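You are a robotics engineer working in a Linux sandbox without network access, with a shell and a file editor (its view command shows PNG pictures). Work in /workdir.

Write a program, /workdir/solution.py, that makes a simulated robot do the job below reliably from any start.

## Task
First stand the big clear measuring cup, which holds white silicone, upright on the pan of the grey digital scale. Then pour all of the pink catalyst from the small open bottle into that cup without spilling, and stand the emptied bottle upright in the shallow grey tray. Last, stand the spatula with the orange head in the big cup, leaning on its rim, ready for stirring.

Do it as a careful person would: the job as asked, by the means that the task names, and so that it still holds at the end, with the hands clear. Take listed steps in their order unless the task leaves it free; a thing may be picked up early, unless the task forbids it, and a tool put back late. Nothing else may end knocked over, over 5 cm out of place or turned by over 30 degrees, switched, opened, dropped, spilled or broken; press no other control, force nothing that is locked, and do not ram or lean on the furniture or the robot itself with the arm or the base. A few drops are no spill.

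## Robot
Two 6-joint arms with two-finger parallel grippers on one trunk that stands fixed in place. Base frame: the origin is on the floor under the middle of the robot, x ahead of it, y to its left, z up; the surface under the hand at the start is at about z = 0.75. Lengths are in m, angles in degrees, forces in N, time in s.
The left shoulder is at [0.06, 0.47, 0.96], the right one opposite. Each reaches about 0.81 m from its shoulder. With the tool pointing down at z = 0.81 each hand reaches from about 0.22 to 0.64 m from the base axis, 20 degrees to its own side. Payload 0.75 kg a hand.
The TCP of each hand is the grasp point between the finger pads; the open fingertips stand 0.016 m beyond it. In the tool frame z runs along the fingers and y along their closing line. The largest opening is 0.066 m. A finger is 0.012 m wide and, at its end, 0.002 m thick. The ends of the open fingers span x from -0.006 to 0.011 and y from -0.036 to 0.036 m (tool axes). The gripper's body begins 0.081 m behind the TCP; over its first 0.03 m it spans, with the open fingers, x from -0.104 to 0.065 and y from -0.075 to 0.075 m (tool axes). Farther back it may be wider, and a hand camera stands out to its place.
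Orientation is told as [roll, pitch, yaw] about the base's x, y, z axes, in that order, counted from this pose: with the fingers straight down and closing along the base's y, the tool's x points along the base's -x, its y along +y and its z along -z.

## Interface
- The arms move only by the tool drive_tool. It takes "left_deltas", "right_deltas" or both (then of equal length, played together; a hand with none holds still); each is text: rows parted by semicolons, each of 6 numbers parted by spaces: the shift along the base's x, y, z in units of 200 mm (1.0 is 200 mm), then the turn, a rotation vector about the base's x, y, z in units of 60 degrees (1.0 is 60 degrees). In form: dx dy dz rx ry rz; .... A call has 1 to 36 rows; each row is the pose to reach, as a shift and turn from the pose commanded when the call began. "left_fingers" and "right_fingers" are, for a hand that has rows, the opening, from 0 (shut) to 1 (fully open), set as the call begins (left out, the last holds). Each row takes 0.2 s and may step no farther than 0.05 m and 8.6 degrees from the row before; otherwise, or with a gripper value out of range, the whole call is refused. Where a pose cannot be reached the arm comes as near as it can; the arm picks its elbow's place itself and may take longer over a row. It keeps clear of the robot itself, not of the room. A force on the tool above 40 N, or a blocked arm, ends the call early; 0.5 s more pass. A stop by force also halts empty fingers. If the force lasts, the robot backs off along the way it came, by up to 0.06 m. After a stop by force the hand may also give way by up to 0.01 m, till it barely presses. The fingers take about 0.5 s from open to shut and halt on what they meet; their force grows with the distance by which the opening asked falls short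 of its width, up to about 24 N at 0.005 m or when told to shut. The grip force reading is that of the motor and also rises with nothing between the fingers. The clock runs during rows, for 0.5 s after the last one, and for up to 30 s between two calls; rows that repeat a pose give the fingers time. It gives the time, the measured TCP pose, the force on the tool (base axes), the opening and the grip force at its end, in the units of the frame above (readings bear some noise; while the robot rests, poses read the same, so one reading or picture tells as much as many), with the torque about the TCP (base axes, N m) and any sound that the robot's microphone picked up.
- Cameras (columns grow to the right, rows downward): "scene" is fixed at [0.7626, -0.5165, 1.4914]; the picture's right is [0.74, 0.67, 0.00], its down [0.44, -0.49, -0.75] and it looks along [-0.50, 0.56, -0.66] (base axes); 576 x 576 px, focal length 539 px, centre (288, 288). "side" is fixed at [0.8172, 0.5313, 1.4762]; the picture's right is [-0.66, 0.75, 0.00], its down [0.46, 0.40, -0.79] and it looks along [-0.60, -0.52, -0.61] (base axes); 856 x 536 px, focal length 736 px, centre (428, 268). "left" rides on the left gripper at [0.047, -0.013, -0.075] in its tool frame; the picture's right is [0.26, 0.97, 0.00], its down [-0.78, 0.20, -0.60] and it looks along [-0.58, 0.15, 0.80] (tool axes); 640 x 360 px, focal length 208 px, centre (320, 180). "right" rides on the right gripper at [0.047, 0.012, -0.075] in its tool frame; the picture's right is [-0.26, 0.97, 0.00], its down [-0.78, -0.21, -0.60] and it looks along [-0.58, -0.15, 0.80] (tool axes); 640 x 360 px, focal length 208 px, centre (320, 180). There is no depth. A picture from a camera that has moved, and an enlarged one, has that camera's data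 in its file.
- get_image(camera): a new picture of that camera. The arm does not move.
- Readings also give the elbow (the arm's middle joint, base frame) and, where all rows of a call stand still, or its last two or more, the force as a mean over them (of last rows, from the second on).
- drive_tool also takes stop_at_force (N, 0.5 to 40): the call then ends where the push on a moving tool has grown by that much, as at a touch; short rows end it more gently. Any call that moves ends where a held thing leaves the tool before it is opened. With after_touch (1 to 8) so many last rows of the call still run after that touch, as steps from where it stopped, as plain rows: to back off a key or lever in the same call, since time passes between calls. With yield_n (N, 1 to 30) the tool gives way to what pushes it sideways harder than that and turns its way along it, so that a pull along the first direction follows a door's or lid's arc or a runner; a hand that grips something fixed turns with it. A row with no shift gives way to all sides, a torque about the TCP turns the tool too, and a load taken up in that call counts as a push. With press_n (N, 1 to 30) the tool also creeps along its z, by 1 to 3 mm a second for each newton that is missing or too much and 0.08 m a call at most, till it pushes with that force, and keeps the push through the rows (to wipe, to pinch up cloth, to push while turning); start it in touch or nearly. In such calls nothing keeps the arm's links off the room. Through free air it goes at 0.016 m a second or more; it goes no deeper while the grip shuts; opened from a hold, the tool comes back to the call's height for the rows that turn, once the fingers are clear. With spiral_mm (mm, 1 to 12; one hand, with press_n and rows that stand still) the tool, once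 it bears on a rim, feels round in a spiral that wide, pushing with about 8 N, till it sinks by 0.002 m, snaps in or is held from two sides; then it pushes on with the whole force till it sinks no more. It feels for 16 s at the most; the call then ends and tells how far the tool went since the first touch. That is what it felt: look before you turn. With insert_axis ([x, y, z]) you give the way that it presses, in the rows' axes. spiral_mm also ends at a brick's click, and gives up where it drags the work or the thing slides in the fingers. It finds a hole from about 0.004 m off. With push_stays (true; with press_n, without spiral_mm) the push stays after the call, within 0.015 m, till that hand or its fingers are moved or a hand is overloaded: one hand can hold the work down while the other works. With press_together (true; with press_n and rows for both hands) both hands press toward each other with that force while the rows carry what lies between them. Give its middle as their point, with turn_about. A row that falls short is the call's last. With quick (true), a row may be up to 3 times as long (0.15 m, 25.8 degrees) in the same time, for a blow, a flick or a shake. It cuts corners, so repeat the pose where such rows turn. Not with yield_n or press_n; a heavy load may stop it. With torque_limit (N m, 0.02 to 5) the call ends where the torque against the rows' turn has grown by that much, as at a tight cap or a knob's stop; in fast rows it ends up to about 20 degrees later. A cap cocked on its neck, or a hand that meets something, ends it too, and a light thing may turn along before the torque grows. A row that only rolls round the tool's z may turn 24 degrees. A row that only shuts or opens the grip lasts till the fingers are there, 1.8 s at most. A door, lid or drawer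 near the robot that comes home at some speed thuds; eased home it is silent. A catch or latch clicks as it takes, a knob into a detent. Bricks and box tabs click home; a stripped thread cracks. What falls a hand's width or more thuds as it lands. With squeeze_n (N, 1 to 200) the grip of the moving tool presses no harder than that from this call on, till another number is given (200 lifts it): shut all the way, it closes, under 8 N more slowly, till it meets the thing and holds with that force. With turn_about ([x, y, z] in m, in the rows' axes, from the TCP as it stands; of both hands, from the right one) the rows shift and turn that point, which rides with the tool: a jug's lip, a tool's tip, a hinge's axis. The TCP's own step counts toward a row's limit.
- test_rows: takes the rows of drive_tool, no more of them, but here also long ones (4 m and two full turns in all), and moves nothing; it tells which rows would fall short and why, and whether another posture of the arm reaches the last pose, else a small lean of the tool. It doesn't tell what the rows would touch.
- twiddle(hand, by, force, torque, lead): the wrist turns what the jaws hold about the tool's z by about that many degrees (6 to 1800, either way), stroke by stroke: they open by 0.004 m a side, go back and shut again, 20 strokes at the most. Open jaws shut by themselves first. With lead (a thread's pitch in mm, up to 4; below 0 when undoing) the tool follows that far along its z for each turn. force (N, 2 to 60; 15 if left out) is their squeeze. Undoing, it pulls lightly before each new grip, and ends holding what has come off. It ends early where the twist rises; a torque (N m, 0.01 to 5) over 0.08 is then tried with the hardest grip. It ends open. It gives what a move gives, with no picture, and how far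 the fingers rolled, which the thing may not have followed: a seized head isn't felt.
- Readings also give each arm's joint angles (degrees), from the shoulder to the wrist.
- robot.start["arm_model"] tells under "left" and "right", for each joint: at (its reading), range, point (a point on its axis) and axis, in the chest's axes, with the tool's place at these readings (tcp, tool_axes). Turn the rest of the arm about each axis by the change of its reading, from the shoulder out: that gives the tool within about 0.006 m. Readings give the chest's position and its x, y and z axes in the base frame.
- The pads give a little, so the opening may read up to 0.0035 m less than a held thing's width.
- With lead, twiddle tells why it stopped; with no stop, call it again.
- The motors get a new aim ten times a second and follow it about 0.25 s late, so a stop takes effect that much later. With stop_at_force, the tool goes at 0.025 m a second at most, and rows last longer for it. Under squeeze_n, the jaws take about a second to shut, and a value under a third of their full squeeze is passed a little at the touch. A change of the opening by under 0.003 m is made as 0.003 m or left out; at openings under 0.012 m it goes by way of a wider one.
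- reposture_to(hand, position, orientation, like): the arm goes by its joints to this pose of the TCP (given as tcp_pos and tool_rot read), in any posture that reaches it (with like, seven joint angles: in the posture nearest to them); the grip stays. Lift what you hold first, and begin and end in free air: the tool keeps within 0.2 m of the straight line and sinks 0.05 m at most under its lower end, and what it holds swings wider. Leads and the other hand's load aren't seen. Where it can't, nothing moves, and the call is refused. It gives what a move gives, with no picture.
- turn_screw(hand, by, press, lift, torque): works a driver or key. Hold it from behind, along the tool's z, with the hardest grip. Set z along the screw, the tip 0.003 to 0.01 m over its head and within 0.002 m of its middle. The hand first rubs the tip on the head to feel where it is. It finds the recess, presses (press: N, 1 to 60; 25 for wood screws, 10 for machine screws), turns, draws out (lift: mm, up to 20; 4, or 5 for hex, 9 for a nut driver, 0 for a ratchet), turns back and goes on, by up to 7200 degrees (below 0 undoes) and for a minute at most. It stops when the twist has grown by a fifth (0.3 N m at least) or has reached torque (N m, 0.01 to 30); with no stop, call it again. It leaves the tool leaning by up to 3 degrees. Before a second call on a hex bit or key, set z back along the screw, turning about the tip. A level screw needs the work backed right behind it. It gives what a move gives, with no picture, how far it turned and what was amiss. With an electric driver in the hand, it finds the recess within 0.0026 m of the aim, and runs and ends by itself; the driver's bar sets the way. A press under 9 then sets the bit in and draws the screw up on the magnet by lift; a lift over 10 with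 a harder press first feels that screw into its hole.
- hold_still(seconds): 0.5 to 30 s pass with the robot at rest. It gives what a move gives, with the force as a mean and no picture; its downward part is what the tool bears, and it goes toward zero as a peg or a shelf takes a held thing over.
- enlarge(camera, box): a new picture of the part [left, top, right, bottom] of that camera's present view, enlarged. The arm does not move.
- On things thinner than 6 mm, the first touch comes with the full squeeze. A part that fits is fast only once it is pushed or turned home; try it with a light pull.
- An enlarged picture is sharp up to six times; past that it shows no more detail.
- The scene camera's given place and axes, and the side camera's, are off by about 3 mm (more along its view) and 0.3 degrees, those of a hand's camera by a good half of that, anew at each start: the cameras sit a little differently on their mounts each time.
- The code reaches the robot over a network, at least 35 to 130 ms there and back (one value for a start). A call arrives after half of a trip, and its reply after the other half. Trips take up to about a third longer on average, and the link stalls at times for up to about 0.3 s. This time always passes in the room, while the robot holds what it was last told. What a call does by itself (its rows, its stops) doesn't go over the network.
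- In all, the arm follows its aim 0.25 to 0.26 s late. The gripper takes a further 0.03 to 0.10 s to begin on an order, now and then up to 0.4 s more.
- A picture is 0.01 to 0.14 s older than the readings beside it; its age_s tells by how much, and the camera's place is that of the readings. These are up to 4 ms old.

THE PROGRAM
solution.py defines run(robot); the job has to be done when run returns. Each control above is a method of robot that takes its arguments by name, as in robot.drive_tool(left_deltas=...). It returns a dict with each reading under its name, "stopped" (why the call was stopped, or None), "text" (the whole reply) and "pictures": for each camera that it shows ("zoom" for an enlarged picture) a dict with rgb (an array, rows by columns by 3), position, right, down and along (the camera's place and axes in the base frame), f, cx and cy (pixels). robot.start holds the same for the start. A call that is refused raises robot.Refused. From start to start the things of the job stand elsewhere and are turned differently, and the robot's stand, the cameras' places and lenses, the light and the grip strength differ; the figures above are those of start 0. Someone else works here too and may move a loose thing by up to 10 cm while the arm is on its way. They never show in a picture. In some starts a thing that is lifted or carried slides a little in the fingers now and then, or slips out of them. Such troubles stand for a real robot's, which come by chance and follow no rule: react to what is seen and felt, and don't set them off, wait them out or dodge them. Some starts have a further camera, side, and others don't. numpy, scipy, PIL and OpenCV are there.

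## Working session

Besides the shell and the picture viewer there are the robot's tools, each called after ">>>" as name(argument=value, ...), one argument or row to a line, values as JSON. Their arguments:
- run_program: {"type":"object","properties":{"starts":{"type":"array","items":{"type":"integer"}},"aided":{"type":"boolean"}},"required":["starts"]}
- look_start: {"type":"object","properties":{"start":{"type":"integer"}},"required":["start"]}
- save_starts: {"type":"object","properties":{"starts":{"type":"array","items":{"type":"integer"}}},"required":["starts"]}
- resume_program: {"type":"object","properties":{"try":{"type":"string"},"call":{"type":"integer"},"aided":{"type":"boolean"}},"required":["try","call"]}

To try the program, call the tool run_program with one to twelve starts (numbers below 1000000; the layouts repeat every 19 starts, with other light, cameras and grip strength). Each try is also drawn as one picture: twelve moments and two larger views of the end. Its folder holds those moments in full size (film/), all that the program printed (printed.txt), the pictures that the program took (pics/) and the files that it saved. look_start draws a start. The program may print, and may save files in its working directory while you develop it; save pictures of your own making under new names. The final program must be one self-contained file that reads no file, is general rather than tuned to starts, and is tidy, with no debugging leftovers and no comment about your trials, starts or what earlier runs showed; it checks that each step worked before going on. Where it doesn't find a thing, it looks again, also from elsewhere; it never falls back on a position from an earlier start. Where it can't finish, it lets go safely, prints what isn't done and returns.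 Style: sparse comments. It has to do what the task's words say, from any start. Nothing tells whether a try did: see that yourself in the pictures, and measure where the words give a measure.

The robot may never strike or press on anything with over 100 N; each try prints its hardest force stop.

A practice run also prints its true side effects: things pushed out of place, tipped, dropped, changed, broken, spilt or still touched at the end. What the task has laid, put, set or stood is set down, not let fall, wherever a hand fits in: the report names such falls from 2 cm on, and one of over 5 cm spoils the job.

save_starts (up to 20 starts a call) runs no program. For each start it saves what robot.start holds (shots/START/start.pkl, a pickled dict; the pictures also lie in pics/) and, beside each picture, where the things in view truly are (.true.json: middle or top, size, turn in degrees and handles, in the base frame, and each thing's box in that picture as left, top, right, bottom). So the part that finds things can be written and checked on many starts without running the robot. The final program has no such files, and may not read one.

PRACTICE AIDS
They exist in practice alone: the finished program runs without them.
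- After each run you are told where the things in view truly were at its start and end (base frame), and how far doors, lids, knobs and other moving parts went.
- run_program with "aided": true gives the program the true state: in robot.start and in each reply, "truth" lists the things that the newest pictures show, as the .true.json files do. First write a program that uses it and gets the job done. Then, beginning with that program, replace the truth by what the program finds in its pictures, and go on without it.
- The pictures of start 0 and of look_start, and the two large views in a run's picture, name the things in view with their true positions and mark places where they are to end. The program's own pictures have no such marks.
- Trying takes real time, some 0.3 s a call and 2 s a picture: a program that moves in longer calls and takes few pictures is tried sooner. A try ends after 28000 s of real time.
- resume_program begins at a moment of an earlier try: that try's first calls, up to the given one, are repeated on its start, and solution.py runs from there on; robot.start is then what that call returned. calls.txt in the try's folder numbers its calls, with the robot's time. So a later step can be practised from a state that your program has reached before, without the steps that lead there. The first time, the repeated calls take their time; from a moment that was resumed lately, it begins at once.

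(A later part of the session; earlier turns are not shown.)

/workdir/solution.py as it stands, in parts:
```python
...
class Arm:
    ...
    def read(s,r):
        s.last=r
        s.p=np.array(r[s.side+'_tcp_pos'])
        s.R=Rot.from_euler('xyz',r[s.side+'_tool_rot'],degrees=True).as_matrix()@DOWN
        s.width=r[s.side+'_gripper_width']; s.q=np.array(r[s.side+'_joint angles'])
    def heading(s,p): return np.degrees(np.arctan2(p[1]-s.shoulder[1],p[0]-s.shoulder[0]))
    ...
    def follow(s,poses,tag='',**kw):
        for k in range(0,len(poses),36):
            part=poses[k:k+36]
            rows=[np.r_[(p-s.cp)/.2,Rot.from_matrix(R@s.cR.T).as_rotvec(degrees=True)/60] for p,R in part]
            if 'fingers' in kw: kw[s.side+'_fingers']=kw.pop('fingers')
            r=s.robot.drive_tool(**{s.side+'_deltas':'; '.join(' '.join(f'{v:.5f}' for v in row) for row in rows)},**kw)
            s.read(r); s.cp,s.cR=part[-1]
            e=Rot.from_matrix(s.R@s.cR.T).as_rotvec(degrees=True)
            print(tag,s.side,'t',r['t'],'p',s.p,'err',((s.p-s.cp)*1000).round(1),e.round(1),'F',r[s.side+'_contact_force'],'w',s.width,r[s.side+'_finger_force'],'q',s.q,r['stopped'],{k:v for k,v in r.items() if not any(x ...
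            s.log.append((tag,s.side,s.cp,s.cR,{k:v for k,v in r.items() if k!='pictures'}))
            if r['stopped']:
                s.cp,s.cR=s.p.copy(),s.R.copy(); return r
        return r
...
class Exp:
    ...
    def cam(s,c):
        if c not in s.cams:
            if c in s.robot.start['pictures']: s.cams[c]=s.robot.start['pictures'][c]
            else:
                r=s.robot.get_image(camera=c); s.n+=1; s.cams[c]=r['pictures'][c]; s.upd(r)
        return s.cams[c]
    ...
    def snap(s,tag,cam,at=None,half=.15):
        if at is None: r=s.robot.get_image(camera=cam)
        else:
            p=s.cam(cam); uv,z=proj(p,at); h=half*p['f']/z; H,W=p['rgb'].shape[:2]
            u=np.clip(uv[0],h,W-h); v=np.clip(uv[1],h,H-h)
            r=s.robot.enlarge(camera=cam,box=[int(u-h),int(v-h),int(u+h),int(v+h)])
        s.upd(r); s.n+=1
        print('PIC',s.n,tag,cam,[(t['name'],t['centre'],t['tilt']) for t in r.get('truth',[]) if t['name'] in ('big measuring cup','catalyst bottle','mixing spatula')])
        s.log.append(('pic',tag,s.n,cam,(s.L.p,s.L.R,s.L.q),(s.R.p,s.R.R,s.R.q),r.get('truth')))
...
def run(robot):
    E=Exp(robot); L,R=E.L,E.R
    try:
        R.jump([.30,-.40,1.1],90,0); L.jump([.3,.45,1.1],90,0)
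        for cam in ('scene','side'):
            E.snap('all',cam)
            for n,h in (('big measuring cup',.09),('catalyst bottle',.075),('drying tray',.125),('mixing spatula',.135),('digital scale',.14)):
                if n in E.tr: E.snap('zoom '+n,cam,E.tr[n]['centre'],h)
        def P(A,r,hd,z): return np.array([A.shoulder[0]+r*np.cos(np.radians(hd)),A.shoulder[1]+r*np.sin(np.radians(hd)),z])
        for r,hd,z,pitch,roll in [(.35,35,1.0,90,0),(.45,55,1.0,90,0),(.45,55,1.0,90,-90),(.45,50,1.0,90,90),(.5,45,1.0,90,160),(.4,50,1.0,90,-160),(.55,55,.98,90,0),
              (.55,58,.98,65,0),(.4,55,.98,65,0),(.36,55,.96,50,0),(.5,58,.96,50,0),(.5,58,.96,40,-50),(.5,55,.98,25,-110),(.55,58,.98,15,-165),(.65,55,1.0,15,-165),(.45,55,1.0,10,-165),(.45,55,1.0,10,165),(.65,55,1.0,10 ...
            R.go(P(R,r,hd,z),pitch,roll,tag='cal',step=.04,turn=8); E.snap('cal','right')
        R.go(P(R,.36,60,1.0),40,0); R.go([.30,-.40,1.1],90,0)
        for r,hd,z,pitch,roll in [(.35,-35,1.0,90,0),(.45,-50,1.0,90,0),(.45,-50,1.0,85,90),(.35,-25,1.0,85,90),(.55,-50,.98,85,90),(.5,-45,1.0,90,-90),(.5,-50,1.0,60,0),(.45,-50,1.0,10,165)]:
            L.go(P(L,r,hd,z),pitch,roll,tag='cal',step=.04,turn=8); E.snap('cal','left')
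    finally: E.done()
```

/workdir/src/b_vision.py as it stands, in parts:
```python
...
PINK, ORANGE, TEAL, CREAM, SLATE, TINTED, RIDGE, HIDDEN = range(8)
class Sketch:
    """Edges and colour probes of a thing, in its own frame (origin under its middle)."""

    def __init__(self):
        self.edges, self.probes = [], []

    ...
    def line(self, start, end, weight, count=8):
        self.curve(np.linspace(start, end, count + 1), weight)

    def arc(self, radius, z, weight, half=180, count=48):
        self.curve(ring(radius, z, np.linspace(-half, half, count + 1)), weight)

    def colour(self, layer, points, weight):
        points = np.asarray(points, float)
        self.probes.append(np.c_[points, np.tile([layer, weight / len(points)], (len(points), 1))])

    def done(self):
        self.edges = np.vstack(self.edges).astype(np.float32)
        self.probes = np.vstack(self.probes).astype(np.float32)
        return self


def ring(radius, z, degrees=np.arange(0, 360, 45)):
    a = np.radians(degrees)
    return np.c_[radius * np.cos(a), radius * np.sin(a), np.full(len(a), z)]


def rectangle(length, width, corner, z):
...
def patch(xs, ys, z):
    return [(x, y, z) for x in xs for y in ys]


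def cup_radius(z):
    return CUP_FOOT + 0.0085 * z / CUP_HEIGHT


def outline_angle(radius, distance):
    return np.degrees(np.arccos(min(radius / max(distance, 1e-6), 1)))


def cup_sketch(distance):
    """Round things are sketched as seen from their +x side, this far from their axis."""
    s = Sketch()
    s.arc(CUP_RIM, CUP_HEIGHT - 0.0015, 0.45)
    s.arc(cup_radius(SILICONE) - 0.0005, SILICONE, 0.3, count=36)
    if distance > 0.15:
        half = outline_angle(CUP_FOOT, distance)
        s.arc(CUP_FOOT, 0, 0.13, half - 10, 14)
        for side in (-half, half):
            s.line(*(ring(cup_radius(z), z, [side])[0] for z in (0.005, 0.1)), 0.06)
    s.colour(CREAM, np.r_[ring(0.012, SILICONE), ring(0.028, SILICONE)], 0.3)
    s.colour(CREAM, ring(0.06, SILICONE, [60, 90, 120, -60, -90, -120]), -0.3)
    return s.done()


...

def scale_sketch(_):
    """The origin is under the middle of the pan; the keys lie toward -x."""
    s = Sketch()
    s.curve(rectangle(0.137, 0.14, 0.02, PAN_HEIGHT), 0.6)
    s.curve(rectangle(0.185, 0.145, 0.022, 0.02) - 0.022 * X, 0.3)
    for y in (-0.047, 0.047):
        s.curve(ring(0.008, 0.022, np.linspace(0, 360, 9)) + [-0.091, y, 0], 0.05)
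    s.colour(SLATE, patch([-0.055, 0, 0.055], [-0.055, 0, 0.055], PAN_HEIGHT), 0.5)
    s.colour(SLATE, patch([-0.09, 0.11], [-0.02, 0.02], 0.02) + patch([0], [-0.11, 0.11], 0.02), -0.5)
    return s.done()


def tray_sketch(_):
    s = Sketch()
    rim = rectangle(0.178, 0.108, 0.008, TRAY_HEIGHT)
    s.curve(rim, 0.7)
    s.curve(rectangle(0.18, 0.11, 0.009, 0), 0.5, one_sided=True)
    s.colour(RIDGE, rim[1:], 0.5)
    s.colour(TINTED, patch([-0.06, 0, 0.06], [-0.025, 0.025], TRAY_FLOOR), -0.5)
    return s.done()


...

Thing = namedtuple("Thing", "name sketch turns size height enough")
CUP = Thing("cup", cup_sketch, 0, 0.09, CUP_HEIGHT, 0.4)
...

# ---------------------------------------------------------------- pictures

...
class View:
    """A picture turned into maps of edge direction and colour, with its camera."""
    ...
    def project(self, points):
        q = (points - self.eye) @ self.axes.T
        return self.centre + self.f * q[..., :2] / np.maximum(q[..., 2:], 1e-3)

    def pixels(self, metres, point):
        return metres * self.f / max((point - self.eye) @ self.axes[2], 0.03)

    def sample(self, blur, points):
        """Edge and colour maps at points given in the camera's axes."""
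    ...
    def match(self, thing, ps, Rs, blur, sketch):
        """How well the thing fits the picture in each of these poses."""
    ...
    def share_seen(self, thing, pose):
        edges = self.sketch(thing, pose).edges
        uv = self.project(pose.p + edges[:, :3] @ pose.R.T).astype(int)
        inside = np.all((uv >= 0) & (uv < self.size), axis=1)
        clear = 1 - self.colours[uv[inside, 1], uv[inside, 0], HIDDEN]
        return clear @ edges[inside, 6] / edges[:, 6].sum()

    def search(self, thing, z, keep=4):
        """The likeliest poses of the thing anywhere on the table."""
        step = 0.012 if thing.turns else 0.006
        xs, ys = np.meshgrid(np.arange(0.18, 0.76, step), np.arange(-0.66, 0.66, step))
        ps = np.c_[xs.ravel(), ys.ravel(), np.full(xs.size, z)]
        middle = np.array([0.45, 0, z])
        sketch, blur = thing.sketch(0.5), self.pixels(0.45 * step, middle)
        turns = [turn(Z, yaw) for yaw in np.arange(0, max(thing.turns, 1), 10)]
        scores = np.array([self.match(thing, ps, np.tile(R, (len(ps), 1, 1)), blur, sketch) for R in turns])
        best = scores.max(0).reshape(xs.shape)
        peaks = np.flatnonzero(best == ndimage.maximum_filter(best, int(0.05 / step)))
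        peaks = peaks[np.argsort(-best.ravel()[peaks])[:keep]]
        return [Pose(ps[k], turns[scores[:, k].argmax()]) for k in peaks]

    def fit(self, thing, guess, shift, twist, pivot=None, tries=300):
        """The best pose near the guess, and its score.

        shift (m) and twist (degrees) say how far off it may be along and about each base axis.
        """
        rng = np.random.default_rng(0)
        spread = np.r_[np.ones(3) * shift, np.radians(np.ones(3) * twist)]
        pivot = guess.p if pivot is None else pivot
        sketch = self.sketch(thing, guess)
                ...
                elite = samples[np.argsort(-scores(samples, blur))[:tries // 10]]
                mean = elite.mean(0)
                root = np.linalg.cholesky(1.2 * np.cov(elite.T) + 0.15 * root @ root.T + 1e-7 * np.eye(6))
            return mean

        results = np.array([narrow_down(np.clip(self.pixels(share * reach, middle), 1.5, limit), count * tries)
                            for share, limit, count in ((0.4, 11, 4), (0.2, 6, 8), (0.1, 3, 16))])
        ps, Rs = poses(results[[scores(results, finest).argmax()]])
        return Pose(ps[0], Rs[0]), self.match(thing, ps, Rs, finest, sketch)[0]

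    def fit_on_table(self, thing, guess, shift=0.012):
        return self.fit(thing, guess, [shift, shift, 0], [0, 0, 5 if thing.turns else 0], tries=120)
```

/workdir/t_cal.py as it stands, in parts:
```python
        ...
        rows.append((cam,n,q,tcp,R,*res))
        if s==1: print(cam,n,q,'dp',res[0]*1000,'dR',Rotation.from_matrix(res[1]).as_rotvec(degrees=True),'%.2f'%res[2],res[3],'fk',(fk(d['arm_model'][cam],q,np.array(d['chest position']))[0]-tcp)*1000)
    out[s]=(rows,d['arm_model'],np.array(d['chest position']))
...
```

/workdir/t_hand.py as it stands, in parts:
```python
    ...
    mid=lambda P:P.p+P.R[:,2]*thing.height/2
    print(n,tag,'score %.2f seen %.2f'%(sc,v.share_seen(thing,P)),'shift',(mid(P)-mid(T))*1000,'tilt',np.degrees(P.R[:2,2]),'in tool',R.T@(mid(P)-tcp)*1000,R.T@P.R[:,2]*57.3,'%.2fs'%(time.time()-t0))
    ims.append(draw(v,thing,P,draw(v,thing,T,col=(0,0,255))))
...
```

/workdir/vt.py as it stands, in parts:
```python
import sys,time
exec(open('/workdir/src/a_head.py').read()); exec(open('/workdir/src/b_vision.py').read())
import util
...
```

```bash
cd /workdir && cat > src/a_head.py <<'E'
"""Cup onto the scale, catalyst into the cup, bottle into the tray, spatula into the cup."""
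from collections import namedtuple

import cv2
import numpy as np
from scipy import ndimage
from scipy.spatial.transform import Rotation

X, Y, Z = np.eye(3)
FINGERS_DOWN = np.diag([-1.0, 1.0, -1.0])
FINGERTIP = 0.016
TABLE = 0.75

CUP_HEIGHT, CUP_RIM, CUP_FOOT, SILICONE = 0.122, 0.0475, 0.037, 0.046
BOTTLE_HEIGHT, BOTTLE_RADIUS, MOUTH_RADIUS = 0.108, 0.0225, 0.009
PAN_HEIGHT, PAN_HALF = 0.025, 0.068
TRAY_LENGTH, TRAY_WIDTH, TRAY_HEIGHT, TRAY_FLOOR = 0.18, 0.11, 0.022, 0.003
SPATULA_LENGTH, HEAD_LENGTH = 0.22, 0.08

Pose = namedtuple("Pose", "p R")


class Mishap(Exception):
    """Something went wrong that another attempt may put right."""


def turn(axis, degrees):
    return Rotation.from_rotvec(np.radians(degrees) * np.asarray(axis, float)).as_matrix()


def unit(v):
    return v / np.linalg.norm(v)


def flat(v):
    return np.array([v[0], v[1], 0.0])


def apart(a, b):
    return np.hypot(a[0] - b[0], a[1] - b[1])


def bearing(v):
    return np.degrees(np.arctan2(v[1], v[0]))


def wrap(degrees):
    return (degrees + 180) % 360 - 180


def angle_between(a, b):
    return np.degrees(np.arccos(np.clip(unit(a) @ unit(b), -1, 1)))


E
python - <<'E'
s=open('/workdir/src/b_vision.py').read()
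s=s.replace("rectangle(0.178, 0.108, 0.008, TRAY_HEIGHT)","rectangle(TRAY_LENGTH - 0.002, TRAY_WIDTH - 0.002, 0.008, TRAY_HEIGHT)").replace("rectangle(0.18, 0.11, 0.009, 0)","rectangle(TRAY_LENGTH, TRAY_WIDTH, 0.009, 0)")
a=s.index("def cup_sketch"); b=s.index("def scale_sketch")
s=s[:a]+'''def cup_sketch(distance, mixed=False):
    """Round things are sketched as seen from their +x side, this far from their axis."""
    s = Sketch()
    s.arc(CUP_RIM, CUP_HEIGHT - 0.0015, 0.6 if mixed else 0.45)
    if distance > 0.15:
        half = outline_angle(CUP_FOOT, distance)
        s.arc(CUP_FOOT, 0, 0.13, half - 10, 14)
        for side in (-half, half):
            s.line(*(ring(cup_radius(z), z, [side])[0] for z in (0.005, 0.1)), 0.06)
    layer, level = (PINK, SILICONE + 0.012) if mixed else (CREAM, SILICONE)
    if not mixed:
        s.arc(cup_radius(level) - 0.0005, level, 0.3, count=36)
    s.colour(layer, np.r_[ring(0.012, level), ring(0.028, level)], 0.3)
    s.colour(layer, ring(0.06, level, [60, 90, 120, -60, -90, -120]), -0.3)
    if mixed:
        s.colour(layer, ring(0.036, level, np.arange(0, 360, 20)), 0.15)
        s.colour(layer, ring(0.046, level, np.arange(80, 281, 20)), -0.15)
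    return s.done()


def bottle_sketch(distance, filled=True):
    s = Sketch()
    half = outline_angle(BOTTLE_RADIUS, distance)
    s.arc(BOTTLE_RADIUS - 0.0005, 0.0005, 0.25, half - 10, 16)
    s.arc(0.0125, 0.092, 0.2, count=20)
    for side in (-half, half):
        s.line(*(ring(BOTTLE_RADIUS, z, [side])[0] for z in (0.004, 0.07)), 0.225, 14)
        s.line(*(ring(MOUTH_RADIUS, z, [side])[0] for z in (0.095, 0.107)), 0.05, 4)
    liquid = np.vstack([ring(0.019, z, [-50, 0, 50]) for z in (0.005, 0.02, 0.035)] + [ring(0.012, 0.05)])
    s.colour(PINK, liquid, 0.5 * filled)
    s.colour(PINK, patch([0], [-0.036, 0.036], 0.05) + patch([0], [-0.036, 0.036], 0.02)
             + patch([0.032], [-0.012, 0.012], 0), -0.5 * filled)
    return s.done()


'''+s[b:]
a=s.index("Thing = namedtuple"); b=s.index("# ---------------------------------------------------------------- pictures")
s=s[:a]+'''def handle_sketch(_):
    """The spatula on end; the origin is at the tip of its head."""
    s = Sketch()
    for side in (-0.0065, 0.0065):
        s.line([0, side, HEAD_LENGTH + 0.02], [0, side, SPATULA_LENGTH], 0.2, 14)
    s.colour(TEAL, np.linspace(HEAD_LENGTH + 0.005, SPATULA_LENGTH - 0.004, 20)[:, None] * Z, 0.8)
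    s.colour(TEAL, np.array([[0.006], [0.012]]) * Z + SPATULA_LENGTH * Z, -0.2)
    return s.done()


Thing = namedtuple("Thing", "name sketch turns size height enough")
CUP = Thing("cup", cup_sketch, 0, 0.09, CUP_HEIGHT, 0.42)
MIXTURE = Thing("cup with catalyst", lambda distance: cup_sketch(distance, mixed=True), 0, 0.09, CUP_HEIGHT, 0.42)
BOTTLE = Thing("bottle", bottle_sketch, 0, 0.075, BOTTLE_HEIGHT, 0.6)
BARE_BOTTLE = Thing("empty bottle", lambda distance: bottle_sketch(distance, filled=False), 0, 0.075, BOTTLE_HEIGHT, 0.4)
SCALE = Thing("scale", scale_sketch, 360, 0.15, PAN_HEIGHT, 0.8)
TRAY = Thing("tray", tray_sketch, 180, 0.125, TRAY_HEIGHT, 0.65)
SPATULA = Thing("spatula", spatula_sketch, 360, 0.135, 0.008, 1.2)
HANDLE = Thing("spatula handle", handle_sketch, 0, 0.135, SPATULA_LENGTH, 0.6)


'''+s[b:]
a=s.index("    def search(self"); b=s.index("    def fit(self")
s=s[:a]+'''    def search(self, thing, floor, keep=3):
        """The likeliest poses of the thing anywhere on the table."""
        step = 0.012 if thing.turns else 0.006
        xs, ys = np.meshgrid(np.arange(0.18, 0.76, step), np.arange(-0.6, 0.6, step))
        ps = np.c_[xs.ravel(), ys.ravel(), floor(xs.ravel(), ys.ravel())]
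        middle = self.eye + self.axes[2] * (TABLE - self.eye[2]) / self.axes[2, 2]
        sketch, blur = thing.sketch(0.5), self.pixels(0.45 * step, middle)
        turns = [turn(Z, yaw) for yaw in np.arange(0, max(thing.turns, 1), 10)]
        scores = np.array([self.match(thing, ps, np.tile(R, (len(ps), 1, 1)), blur, sketch) for R in turns])
        best = scores.max(0).reshape(xs.shape)
        peaks = np.flatnonzero(best == ndimage.maximum_filter(best, int(0.05 / step)))
        peaks = peaks[np.argsort(-best.ravel()[peaks])[:keep]]
        return [Pose(ps[k], turns[scores[:, k].argmax()]) for k in peaks]

'''+s[b:]
s=s.replace('''        return Pose(ps[0], Rs[0]), self.match(thing, ps, Rs, finest, sketch)[0]

    def fit_on_table(self, thing, guess, shift=0.012):
        return self.fit(thing, guess, [shift, shift, 0], [0, 0, 5 if thing.turns else 0], tries=120)
''','''        pose = Pose(ps[0], Rs[0])
        return pose, self.match(thing, ps, Rs, finest, sketch)[0] / max(self.share_seen(thing, pose), 0.65)

    def fit_on_table(self, thing, guess):
        return self.fit(thing, guess, [0.012, 0.012, 0], [0, 0, 5 if thing.turns else 0], tries=120)

    def share_of(self, layer, points):
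        return self.sample(1, ((points - self.eye) @ self.axes.T)[None])[0, :, 2 + layer].mean()


def take_view(robot, camera):
    return View(robot.get_image(camera=camera)["pictures"][camera])


class RoomCameras:
    def __init__(self, robot):
        self.robot = robot
        self.names = [name for name in ("scene", "side") if name in robot.start["pictures"]]

    def close_up(self, name, view, thing, pose):
        middle = pose.p + Z * thing.height / 2
        half = min(view.pixels(thing.size + 0.015, middle), view.size.min() / 2)
        u, v = np.clip(view.project(middle), half, view.size - half)
        box = [int(u - half), int(v - half), int(u + half), int(v + half)]
        return View(self.robot.enlarge(camera=name, box=box)["pictures"]["zoom"])

    def find(self, thing, floor):
        """Ranks the likely places in the whole pictures, then checks the best ones enlarged."""
        views = {name: take_view(self.robot, name) for name in self.names}
        ranked = []
        for guess in [guess for view in views.values() for guess in view.search(thing, floor)]:
            if all(apart(guess.p, pose.p) > 0.015 for _, pose in ranked):
                fits = sorted((view.fit_on_table(thing, guess) for view in views.values()), key=lambda fit: -fit[1])
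                ranked.append((fits[0][1] + 0.5 * sum(score for _, score in fits[1:]), fits[0][0]))
        for _, guess in sorted(ranked, key=lambda entry: -entry[0])[:2]:
            fits = [self.close_up(name, view, thing, guess).fit_on_table(thing, guess)
                    for name, view in views.items() if view.share_seen(thing, guess) > 0.35]
            poses = [pose for pose, score in sorted(fits, key=lambda fit: -fit[1]) if score > thing.enough]
            if poses:
                return Pose(np.mean([pose.p for pose in poses if apart(pose.p, poses[0].p) < 0.025], 0), poses[0].R)
        return None


''')
open('/workdir/src/b_vision.py','w').write(s)
E
cat > src/c_arm.py <<'E'
# ---------------------------------------------------------------- arms

UP = np.array([0, 0, 1.0, 0, 0])


def stance(p, pitch, roll):
    """The tool stays in the arm's upright plane: pitch 90 points down, roll turns about the fingers."""
    return np.r_[p, pitch, roll]


class Arm:
    """The joints are soft, so what is commanded is the wanted stance plus an offset that is learnt on the way."""

    def __init__(self, robot, side):
        self.robot, self.side = robot, side
        self.shoulder = np.add(robot.start["chest position"], robot.start["arm_model"][side]["point"][1])
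        self.inward = -np.sign(self.shoulder[1])
        self.read(robot.start)
        self.lose_track()

    def read(self, reply):
        self.p = np.array(reply[self.side + "_tcp_pos"], float)
        self.R = Rotation.from_euler("xyz", reply[self.side + "_tool_rot"], degrees=True).as_matrix() @ FINGERS_DOWN
        self.width = reply[self.side + "_gripper_width"]
        self.joints = [float(q) for q in reply[self.side + "_joint angles"]]

    def heading(self, p):
        return bearing(p[:3] - self.shoulder)

    def outward(self, p):
        return unit(flat(p[:3] - self.shoulder))

    def at(self, radius, heading, z):
        return flat(self.shoulder) + turn(Z, heading) @ X * radius + z * Z

    def frame(self, s):
        return turn(Z, self.heading(s)) @ turn(Y, s[3] - 90) @ FINGERS_DOWN @ turn(Z, s[4])

    def bringing(self, point, place, pitch, roll):
        """The stance that brings a point given in the tool's axes to this place."""
        s = stance(place, pitch, roll)
        for _ in range(6):
            s[:3] = place - self.frame(s) @ point
        return s

    def lose_track(self):
        """After a stop the commanded pose is known only roughly."""
        local = turn(Z, -self.heading(self.p)) @ self.R
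        pitch = np.degrees(np.arctan2(-local[2, 2], local[0, 2]))
        rolled = self.frame(stance(self.p, pitch, 0)).T @ self.R
        self.command = stance(self.p, pitch, np.clip(bearing(rolled[:, 0]), -174, 174))
        self.wanted, self.offset, self.on_track = self.command.copy(), np.zeros(5), False

    def regain_track(self):
        angles = Rotation.from_matrix(self.frame(self.command) @ FINGERS_DOWN.T).as_euler("xyz", degrees=True)
        self.read(self.robot.reposture_to(hand=self.side, position=self.command[:3].tolist(),
                                          orientation=angles.tolist(), like=self.joints))
        self.on_track = True

    def send(self, commands, **options):
        for k in range(0, len(commands), 36):
            part, back = commands[k:k + 36], self.frame(self.command).T
            rows = [np.r_[(s[:3] - self.command[:3]) / 0.2,
                          Rotation.from_matrix(self.frame(s) @ back).as_rotvec(degrees=True) / 60] for s in part]
            text = "; ".join(" ".join(f"{value:.6f}" for value in row) for row in rows)
            reply = self.robot.drive_tool(**{self.side + "_deltas": text}, **options)
            self.read(reply)
            self.command = part[-1]
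            if reply["stopped"] or "out of reach" in reply["text"]:
                self.lose_track()
                raise Mishap(reply["stopped"] or f"the {self.side} hand fell short")

    def go(self, s, pace=1.0):
        """Moves smoothly, on a path that is straight in radius, heading and height."""
        start, end = self.command, s + self.offset
        end[4] = np.clip(end[4], -174, 174)
        a, b = (np.r_[apart(c, self.shoulder), self.heading(c), c[2:]] for c in (start, end))
        length = np.linalg.norm([b[0] - a[0], b[2] - a[2], np.radians(b[1] - a[1]) * max(a[0], b[0])])
        turning = abs(b[1] - a[1]) + np.linalg.norm(b[3:] - a[3:])
        count = int(max(length / 0.025, turning / 5) / pace) + 2
        shares = np.linspace(0, 1, count + 1)[1:]
        path = a + np.outer(shares ** 2 * (3 - 2 * shares), b - a)
        self.wanted = s.copy()
        self.send([stance(self.at(*c[:3]), *c[3:]) for c in path])

    def correct(self, gain=1.0):
        error = self.wanted[:3] - self.p
        self.offset[:3] = np.clip(self.offset[:3] + gain * error, [-0.025, -0.025, -0.02], [0.025, 0.025, 0.06])
        return error

    def settle(self, s, pace=1.0, within=0.003):
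        self.go(s, pace)
        for _ in range(4):
            if np.abs(s[:3] - self.p).max() < within:
                return
            self.correct()
            self.go(s, pace)

    def touch_down(self, s, margin=0.02):
        """Comes down on the stance from above and goes on in short steps until the hand is borne."""
        self.go(s + (margin + 0.008) * UP, 0.5)
        self.offset[2] -= max(self.p[2] - self.wanted[2], 0)
        self.go(s + margin * UP, 0.5)
        heights = [self.p[2]]
        while self.p[2] > s[2] - 0.02:
            self.go(self.wanted - 0.004 * UP)
            heights.append(self.p[2])
            if len(heights) > 2 and heights[-3] - heights[-1] < 0.003:
                return self.p[2] - s[2]
        raise Mishap("nothing was there to rest on")

    def rise(self, z, pace=1.0):
        if self.wanted[2] < z:
            self.settle(self.wanted + (z - self.wanted[2]) * UP, pace, within=0.012)

    def travel(self, s, z=1.0):
        """Goes up, across above all that stands on the table, and down."""
        def overhead(c):
            radius = np.clip(apart(c, self.shoulder), 0.22, 0.5 + 0.2 * np.cos(np.radians(c[3])))
            return stance(self.at(radius, self.heading(c), max(z, c[2])), *c[3:])

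        self.rise(0.92)
        self.settle(overhead(self.wanted), within=0.02)
        if not self.on_track:
            self.regain_track()
        self.go(overhead(s))
        self.settle(s)

    def park(self):
        self.offset[3:] = 0
        self.travel(stance(self.at(0.24, 10 * self.inward, 1.08), 90, 0))

    def fingers(self, opening):
        self.send([self.command] * 5, **{self.side + "_fingers": opening})

    def sight(self, thing, guess, shift=0.012, trim=False):
        """Where the thing stands as seen from this hand, with the hand's own lean taken out."""
        pose, score = take_view(self.robot, self.side).fit(thing, guess, shift, 3.5, pivot=self.p)
        if score < thing.enough:
            return None
        up = pose.R[:, 2]
        if trim:
            x, y, z = self.R.T @ up
            self.offset[3:] += self.wanted[3] + np.degrees(np.arcsin(z)), wrap(self.wanted[4] - bearing([-x, y]))
            self.offset[3:] = np.clip(self.offset[3:], -9, 9)
        level = turn(unit(np.cross(up, Z)), angle_between(up, Z))
        return Pose(self.p + level @ (pose.p - self.p), level @ pose.R)

    def held(self, thing, guess):
        """The pose of a held thing in the tool's axes; the guess if it is not seen clearly."""
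        guess_here = Pose(self.p + self.R @ guess.p, self.R @ guess.R)
        pose, score = take_view(self.robot, self.side).fit(thing, guess_here, 0.004, 4, pivot=self.p)
        if score < thing.enough:
            return guess
        return Pose(self.R.T @ (pose.p - self.p), self.R.T @ pose.R)

    def look_around(self, thing, floor):
        for radius, heading in ((0.25, 35), (0.25, 0), (0.3, 60), (0.45, 45), (0.45, 10)):
            self.travel(stance(self.at(radius, heading * self.inward, 1.08), 90, 0))
            view = take_view(self.robot, self.side)
            for guess in view.search(thing, floor):
                pose, score = view.fit(thing, guess, 0.008, 3.5, pivot=self.p)
                if score > thing.enough:
                    return Pose(flat(pose.p) + guess.p[2] * Z, turn(Z, bearing(pose.R[:, 0])))
        return None


E
cat > src/d_job.py <<'E'
# ---------------------------------------------------------------- the job

CUP_GRIP, CUP_WALL = 0.092, 0.0445
BOTTLE_GRIP, BOTTLE_PITCH, POUR_PITCH = 0.06, 30, 10
SPATULA_GRIP = 0.16

Target = namedtuple("Target", "thing by_room by_hand")


class Job:
    def __init__(self, robot):
        self.robot = robot
        self.left, self.right = Arm(robot, "left"), Arm(robot, "right")
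        self.room = RoomCameras(robot)
        self.pan = self.cup = self.tray = None

    def floor(self, x, y):
        if self.pan is None:
            return TABLE + 0 * x
        middle = self.pan.by_room.p
        return TABLE + PAN_HEIGHT * (np.maximum(abs(x - middle[0]), abs(y - middle[1])) < PAN_HALF)

    def locate(self, thing, arm):
        pose = self.room.find(thing, self.floor)
        if pose is None:
            arm.park()
            pose = self.room.find(thing, self.floor) or arm.look_around(thing, self.floor)
        if pose is None:
            raise Mishap(f"the {thing.name} is not to be found")
        return pose

    def home_in(self, arm, thing, pose, stance_for, trim=False):
        """Follows the hand's camera until the thing is seen where it is expected."""
        for _ in range(4):
            arm.settle(stance_for(pose))
            seen = arm.sight(thing, pose, trim=trim)
            if seen is None:
                raise Mishap(f"the {thing.name} is not where it was")
            error, pose = np.linalg.norm(seen.p - pose.p), seen
            if error < 0.006:
                break
        return pose

    def survey(self, arm, thing, stance_for):
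        """Measures a place with the empty hand, in the posture in which it will be used."""
        by_room = self.locate(thing, arm)
        arm.travel(stance_for(by_room))
        return Target(thing, by_room, self.home_in(arm, thing, by_room, stance_for))

    def follow_up(self, target, thing=None):
        """The target anew, in case it has been moved."""
        now = self.room.find(thing or target.thing, self.floor)
        if now is None or apart(now.p, target.by_room.p) < 0.015:
            return target
        return Target(target.thing, now, Pose(target.by_hand.p + now.p - target.by_room.p, now.R))

    def stand_cup_on_scale(self):
        arm = self.left
        arm.fingers(0.6)

        def pinch(foot, side, above):
            place = foot - turn(Z, side) @ arm.outward(foot) * CUP_WALL + (CUP_GRIP + above) * Z
            return stance(place, 90, wrap(90 - side + arm.heading(place) - arm.heading(foot)))

        self.pan = self.survey(arm, SCALE, lambda scale: pinch(scale.p, 30, 0.12))
        cup = self.locate(CUP, arm)
        side = 0 if apart(cup.p, arm.shoulder) > 0.25 else 180
        arm.travel(pinch(cup.p, side, 0.085))
        cup = self.home_in(arm, CUP, cup, lambda cup: pinch(cup.p, side, 0.08))
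        arm.settle(pinch(cup.p, side, 0), 0.5)
        height = arm.p[2] - cup.p[2] - CUP_GRIP
        arm.fingers(0)
        self.check_grip(arm, 0.001, 0.012, "cup")
        arm.rise(arm.p[2] + 0.06, 0.4)
        self.pan = self.follow_up(self.pan)
        spot = self.pan.by_hand.p + PAN_HEIGHT * Z
        arm.settle(pinch(spot, 0, height + 0.04), 0.5)
        self.check_grip(arm, 0.001, 0.012, "cup")
        arm.touch_down(pinch(spot, 0, height))
        arm.fingers(0.6)
        arm.settle(pinch(spot, 0, 0.08), 0.5)
        cup = arm.sight(CUP, Pose(spot, np.eye(3)))
        if cup is None or apart(cup.p, spot) > 0.025:
            raise Mishap("the cup does not stand well on the pan")
        arm.park()

    @staticmethod
    def check_grip(arm, least, most, name):
        if not least < arm.width < most:
            raise Mishap(f"the {name} is not in the grip")

    def take_bottle(self, thing):
        arm = self.right

        def behind(bottle, distance):
            radius = max(apart(bottle.p, arm.shoulder) - distance, 0.31)
            return stance(arm.at(radius, arm.heading(bottle.p), bottle.p[2] + BOTTLE_GRIP + 0.1 * distance), BOTTLE_PITCH, 0)

        arm.fingers(1)
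        bottle = self.locate(thing, arm)
        arm.travel(behind(bottle, 0.1) + 0.01 * UP)
        bottle = self.home_in(arm, thing, bottle, lambda b: behind(b, 0.09), trim=True)
        bottle = self.home_in(arm, thing, bottle, lambda b: behind(b, 0.05))
        arm.settle(behind(bottle, 0), 0.4)
        R = arm.frame(arm.wanted)
        self.grip = Pose(-R.T @ Z * (arm.p[2] - bottle.p[2]), R.T)
        arm.fingers(0)
        self.check_grip(arm, 0.036, 0.05, "bottle")
        arm.rise(arm.p[2] + 0.035, 0.4)
        arm.settle(stance(arm.at(apart(arm.p, arm.shoulder) - 0.02, arm.heading(arm.p) - 1.5, 1.0), BOTTLE_PITCH, 0), 0.5, 0.015)
        self.check_grip(arm, 0.036, 0.05, "bottle")

    def pour(self):
        arm = self.right

        def before(pose, back, above, pitch):
            return stance(pose.p - back * arm.outward(pose.p) + above * Z, pitch, -170)

        arm.fingers(1)
        self.cup = self.survey(arm, CUP, lambda cup: before(cup, 0.05, 0.22, POUR_PITCH))
        self.tray = self.survey(arm, TRAY, lambda tray: before(tray, 0.04, 0.2, BOTTLE_PITCH))
        self.take_bottle(BOTTLE)

        def tipped(roll, above):
            spout = self.grip.p + self.grip.R[:, 2] * (BOTTLE_HEIGHT + 0.012)
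            s = arm.bringing(spout, self.cup.by_hand.p, POUR_PITCH, roll)
            s[2] = self.cup.by_hand.p[2] + CUP_HEIGHT + above
            return s

        arm.settle(tipped(0, 0.11), 0.5, 0.01)
        self.cup = self.follow_up(self.cup)
        self.grip = arm.held(BARE_BOTTLE, self.grip)
        arm.settle(tipped(-20, 0.1), 0.5, 0.01)
        arm.settle(tipped(-50, 0.06), 0.5)
        for roll in range(-65, -171, -15):
            arm.correct(0.7)
            arm.go(tipped(roll, 0.06), 0.35)
        self.robot.hold_still(seconds=5)
        self.check_grip(arm, 0.036, 0.05, "bottle")
        self.check_drained()
        arm.settle(tipped(-170, 0.11), 0.5, 0.01)
        for roll in (-130, -90, -50, 0):
            arm.correct(0.7)
            arm.go(tipped(roll, 0.11))

    def check_drained(self):
        pass

    def stand_bottle_in_tray(self):
        arm = self.right

        def standing(above):
            return arm.bringing(self.grip.p, self.tray.by_hand.p + (TRAY_FLOOR + above) * Z, BOTTLE_PITCH, 0)

        arm.go(standing(0.19), 0.6)
        self.tray = self.follow_up(self.tray)
        self.grip = arm.held(BARE_BOTTLE, self.grip)
        arm.settle(standing(0.055), 0.6)
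        self.check_grip(arm, 0.036, 0.05, "bottle")
        arm.touch_down(standing(0))
        arm.fingers(1)
        foot = self.tray.by_hand.p + TRAY_FLOOR * Z
        radius = max(apart(foot, arm.shoulder) - 0.075, 0.31)
        arm.go(stance(arm.at(radius, arm.heading(arm.wanted), arm.p[2] + 0.015), BOTTLE_PITCH, 0), 0.4)
        bottle = arm.sight(BARE_BOTTLE, Pose(foot, np.eye(3)), 0.006)
        if bottle is None:
            raise Mishap("the bottle does not stand in the tray")

    def stand_spatula_in_cup(self):
        arm = self.right

        def over(spatula, above):
            place = spatula.p + spatula.R[:, 0] * (SPATULA_LENGTH / 2 - SPATULA_GRIP) + (FINGERTIP + above) * Z
            return stance(place, 90, wrap(arm.heading(place) - bearing(spatula.R[:, 0])))

        arm.rise(0.95)
        arm.offset[3:] = 0
        arm.fingers(0.6)
        spatula = self.locate(SPATULA, arm)
        arm.travel(over(spatula, 0.13))
        spatula = self.home_in(arm, SPATULA, spatula, lambda s: over(s, 0.13))
        spatula = self.home_in(arm, SPATULA, spatula, lambda s: over(s, 0.06))
        arm.touch_down(over(spatula, 0), 0.012)
        arm.go(arm.wanted + 0.004 * UP)
        arm.fingers(0)
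        self.check_grip(arm, 0.009, 0.019, "spatula")
        grip = Pose(np.array([SPATULA_LENGTH / 2 - SPATULA_GRIP, 0, FINGERTIP]), FINGERS_DOWN)
        sign = 1 if arm.wanted[4] > 0 else -1
        arm.rise(0.82, 0.4)
        self.check_grip(arm, 0.009, 0.019, "spatula")
        arm.travel(stance(arm.at(0.42, arm.heading(arm.p), 1.04), 90, sign * 168))
        self.cup = self.follow_up(self.cup, MIXTURE)
        cup = self.cup.by_hand

        def tip_at(height, lean, aside=0.0, back=0.0, pitch=3):
            tip = grip.p + grip.R @ [SPATULA_LENGTH / 2, 0, 0.004]
            outward = arm.outward(cup.p)
            place = cup.p + height * Z - back * outward - sign * aside * np.cross(Z, outward)
            return arm.bringing(tip, place, pitch, sign * (180 - lean))

        arm.go(stance(arm.at(0.45, arm.heading(cup.p), 1.13), 15, sign * 168), 0.7)
        grip = arm.held(SPATULA, grip)
        cup = self.home_in(arm, MIXTURE, cup, lambda _: tip_at(CUP_HEIGHT + 0.035, 12, back=0.09, pitch=15), trim=True)
        self.check_grip(arm, 0.009, 0.019, "spatula")
        arm.settle(tip_at(CUP_HEIGHT + 0.03, 12), 0.5)
        arm.settle(tip_at(0.07, 12, 0.005), 0.4)
        arm.touch_down(tip_at(0.009, 19, 0.012))
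        arm.go(arm.wanted + 0.004 * UP)
        for opening in (0.3, 0.4, 0.55, 0.7):
            arm.fingers(opening)
        arm.go(arm.wanted + np.r_[-0.05 * arm.outward(cup.p) + 0.015 * Z, 0, 0], 0.3)
        arm.go(arm.wanted + np.r_[-0.07 * arm.outward(cup.p) + 0.06 * Z, 15, 0])
        take_view(self.robot, "right")
        arm.park()


def run(robot):
    job = Job(robot)
    job.left.park()
    job.right.park()
    job.stand_cup_on_scale()
    job.pour()
    job.stand_bottle_in_tray()
    job.stand_spatula_in_cup()
E
cat > src/z_debug.py <<'E'


# ================================================================ DEBUG HARNESS
import traceback, pickle, time
np.set_printoptions(suppress=True, linewidth=250, precision=3)
_S = dict(n=0, truth={}, t=0, log=[], fits=[], last=None, lines=[])
_NAMES = {'big measuring cup': 'cup', 'catalyst bottle': 'bottle', 'drying tray': 'tray', 'mixing spatula': 'spatula', 'digital scale': 'scale'}
def _say(*a):
    _S['lines'].append('%6.1f ' % _S['t'] + ' '.join(str(x) for x in a))
class _Robot:
    def __init__(s, r):
        s._r = r; s.start = r.start; s.Refused = r.Refused; s._note(r.start)
        if globals().get('_NO_SIDE'):
            s.start = dict(r.start, pictures={k: v for k, v in r.start['pictures'].items() if k != 'side'})
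    def _note(s, r):
        _S['t'] = r.get('t', _S['t'])
        for t in r.get('truth', []):
            if t['name'] in _NAMES:
                k = _NAMES[t['name']]; o = _S['truth'].get(k)
                if o is None or np.abs(np.subtract(o['centre'], t['centre'])).max() > .0015 or abs(o['tilt'] - t['tilt']) > 1:
                    _say('      TRUE', k, t['centre'], 'yaw', t['yaw'], 'tilt', t['tilt']); _S['truth'][k] = t
    def __getattr__(s, name):
        def call(**kw):
            r = getattr(s._r, name)(**kw); s._note(r); _S['calls'] = _S.get('calls', 0) + 1
            if name in ('get_image', 'enlarge'):
                _S['n'] += 1; _S['last'] = kw['camera'] + ('+' if name == 'enlarge' else '')
            extra = {k: v for k, v in r.items() if not any(x in k for x in ('left_', 'right_', 'chest', 'truth', 'pictures', 'text', 'stopped', 'age')) and k != 't'}
            if r.get('stopped') or extra: _say('  !!', name, r.get('stopped'), extra)
            _S['reply'] = r
            return r
        return call
def _wrap(cls, name, after):
    f = getattr(cls, name)
    def g(self, *a, **k):
        r = f(self, *a, **k); after(self, r, *a, **k); return r
    setattr(cls, name, g)
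def _view(self, r, picture): self.n, self.cam = _S['n'], _S['last']
_wrap(View, '__init__', _view)
def _fit(self, r, thing, guess, *a, **k):
    _S['fits'].append((self.n, self.cam, thing.name, tuple(guess), tuple(r[0]), float(r[1]), a, k, dict(_S['truth'])))
    if self.cam not in ('scene', 'side'):
        _say('    fit', self.n, self.cam, thing.name, '%.2f' % r[1], 'seen %.2f' % self.share_seen(thing, r[0]), r[0].p, 'up', np.degrees(r[0].R[:2, 2]).round(1), 'yaw %.0f' % bearing(r[0].R[:, 0]))
_wrap(View, 'fit', _fit)
def _go(self, r, s, *a, **k):
    rr = _S['reply']
    _say('        go', self.side[0], s, 'err', ((self.p - s[:3]) * 1000).round(1), 'off', (self.offset * [1000, 1000, 1000, 1, 1]).round(0), 'F', rr[self.side + '_contact_force'], 'w', self.width, 'q', np.round(self.joints).astype(int), '#%d' % _S['calls'])
_wrap(Arm, 'go', _go)
_wrap(Arm, 'fingers', lambda s, r, o: _say('  fingers', s.side, o, s.width))
_wrap(Arm, 'touch_down', lambda s, r, *a, **k: _say('  touch', s.side, round(r * 1000, 1)))
_wrap(Arm, 'sight', lambda s, r, t, *a, **k: _say('  sight', t.name, r and r.p, s.offset[3:].round(1)))
_wrap(Arm, 'held', lambda s, r, t, g, *a, **k: _say('  held', t.name, (r.p * 1000).round(1), 'was', (g.p * 1000).round(1), 'turn', Rotation.from_matrix(r.R @ g.R.T).as_rotvec(degrees=True).round(1)))
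_wrap(RoomCameras, 'find', lambda s, r, t, *a, **k: _say('  find', t.name, r and r.p))
_init = Mishap.__init__
def _mishap(self, *a): _init(self, *a); _say('MISHAP', *a)
Mishap.__init__ = _mishap
_run = run
def run(robot):
    t0 = time.time()
    try:
        _run(_Robot(robot))
    except Exception:
        _say('CRASH', traceback.format_exc())
    open('trace.txt', 'w').write('\n'.join(_S['lines']) + '\n')
    pickle.dump(_S['fits'], open('fits.pkl', 'wb'))
    print('t', _S['t'], 'real %.0f' % (time.time() - t0), 'pics', _S['n'], [l.strip()[:150] for l in _S['lines'] if 'MISHAP' in l or 'CRASH' in l or '!!' in l][:8])
E
cat > build.sh <<'E'
cd /workdir
cat src/a_head.py src/b_vision.py src/c_arm.py src/d_job.py > solution.py
[ "$1" = final ] || cat src/z_debug.py >> solution.py
[ "$1" = noside ] && echo "_NO_SIDE = True" >> solution.py
python -c "import ast;ast.parse(open('solution.py').read())"; wc -l solution.py
E
sh build.sh; python -m pyflakes solution.py 2>&1 | head
```

```text
858 solution.py
python3.13: No module named pyflakes
```

>>> run_program(
  starts=[0],
  aided=true,
)

```text
start 0: the program ran to its end; ended at 161 s after 113 calls; force stops 0; side effects: none; picture: runs/010_start0/film.png
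truly, at the start (base frame, m): big measuring cup middle [0.358, 0.287, 0.811], turned -55.0 degrees; scale pan top [0.392, 0.1, 0.775], turned -88.0 degrees; catalyst bottle middle [0.46, -0.197, 0.804], turned -126.0 degrees; drying tray middle [0.29, -0.08, 0.761], turned -90.0 degrees; mixing spatula middle [0.366, -0.273, 0.754], turned 175.0 degrees; scale tare key middle [0.301, 0.053, 0.772], slid to -0.0 (shut 0.0, open 0.002); scale power key middle [0.301, 0.147, 0.772], slid to -0.0 (shut 0.0, open 0.002); digital scale middle [0.37, 0.1, 0.762], turned -90.0 degrees; silicone can cap middle [0.61, -0.236, 0.92], turned -82.0 degrees
truly, at the end (base frame, m): big measuring cup middle [0.402, 0.087, 0.836], turned -60.0 degrees; scale pan top [0.392, 0.1, 0.775], turned -88.0 degrees; catalyst bottle middle [0.46, -0.197, 0.804], turned -126.0 degrees; drying tray middle [0.29, -0.08, 0.761], turned -90.0 degrees; mixing spatula middle [0.366, -0.273, 0.754], turned 175.0 degrees; silicone can cap middle [0.61, -0.236, 0.92], turned -82.0 degrees; can of silicone middle [0.615, -0.268, 0.843], turned -82.0 degrees; catalyst bottle cap middle [0.58, -0.14, 0.757], turned -90.0 degrees; small measuring cup middle [0.58, -0.425, 0.788], turned -70.0 degrees; scale tare key middle [0.301, 0.053, 0.772], slid to -0.0 (shut 0.0, open 0.002); wooden mixing stick middle [0.701, -0.399, 0.827], turned 102.0 degrees; wooden mixing stick middle [0.684, -0.435, 0.827], turned -164.0 degrees; scale power key middle [0.301, 0.147, 0.772], slid to -0.0 (shut 0.0, open 0.002); digital scale middle [0.37, 0.1, 0.762], turned -90.0 degrees; used stick with cured rubber on it middle [0.4, -0.6, 0.751], turned -78.0 degrees; hot glue stick middle [0.28, -0.575, 0.755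], turned -15.0 degrees
truly, parts that move: scale tare key slides from 0 (shut) to 2 (open) mm: -0 at the start, -0 to -0 on the way, -0 at the end; scale power key slides from 0 (shut) to 2 (open) mm: -0 at the start, -0 to -0 on the way, -0 at the end; glue gun trigger turns from 0 (shut) to 20 (open) degrees: -0 at the start, -0 to -0 on the way, -0 at the end
t 161.3 real 249 pics 34 ['1.0   !! drive_tool None {"left joints allow a turn about the tool\'s z of": [220.0, -120.0]}', '6.2   !! drive_tool None {"left joints allow a turn about the tool\'s z of": [170.0, -170.0]}', '7.2   !! drive_tool None {"left joints allow a turn about the tool\'s z of": [170.0, -170.0]}', '8.2   !! drive_tool None {"left joints allow a turn about the tool\'s z of": [170.0, -170.0]}', '9.2   !! drive_tool None {"left joints allow a turn about the tool\'s z of": [170.0, -170.0]}', '10.2   !! drive_tool None {"right joints allow a turn about the tool\'s z of": [110.0, -230.0]}', '16.4   !! drive_tool None {"right joints allow a turn about the tool\'s z of": [170.0, -170.0]}', '17.4   !! drive_tool None {"right joints allow a turn about the tool\'s z of": [170.0, -170.0]}']
```

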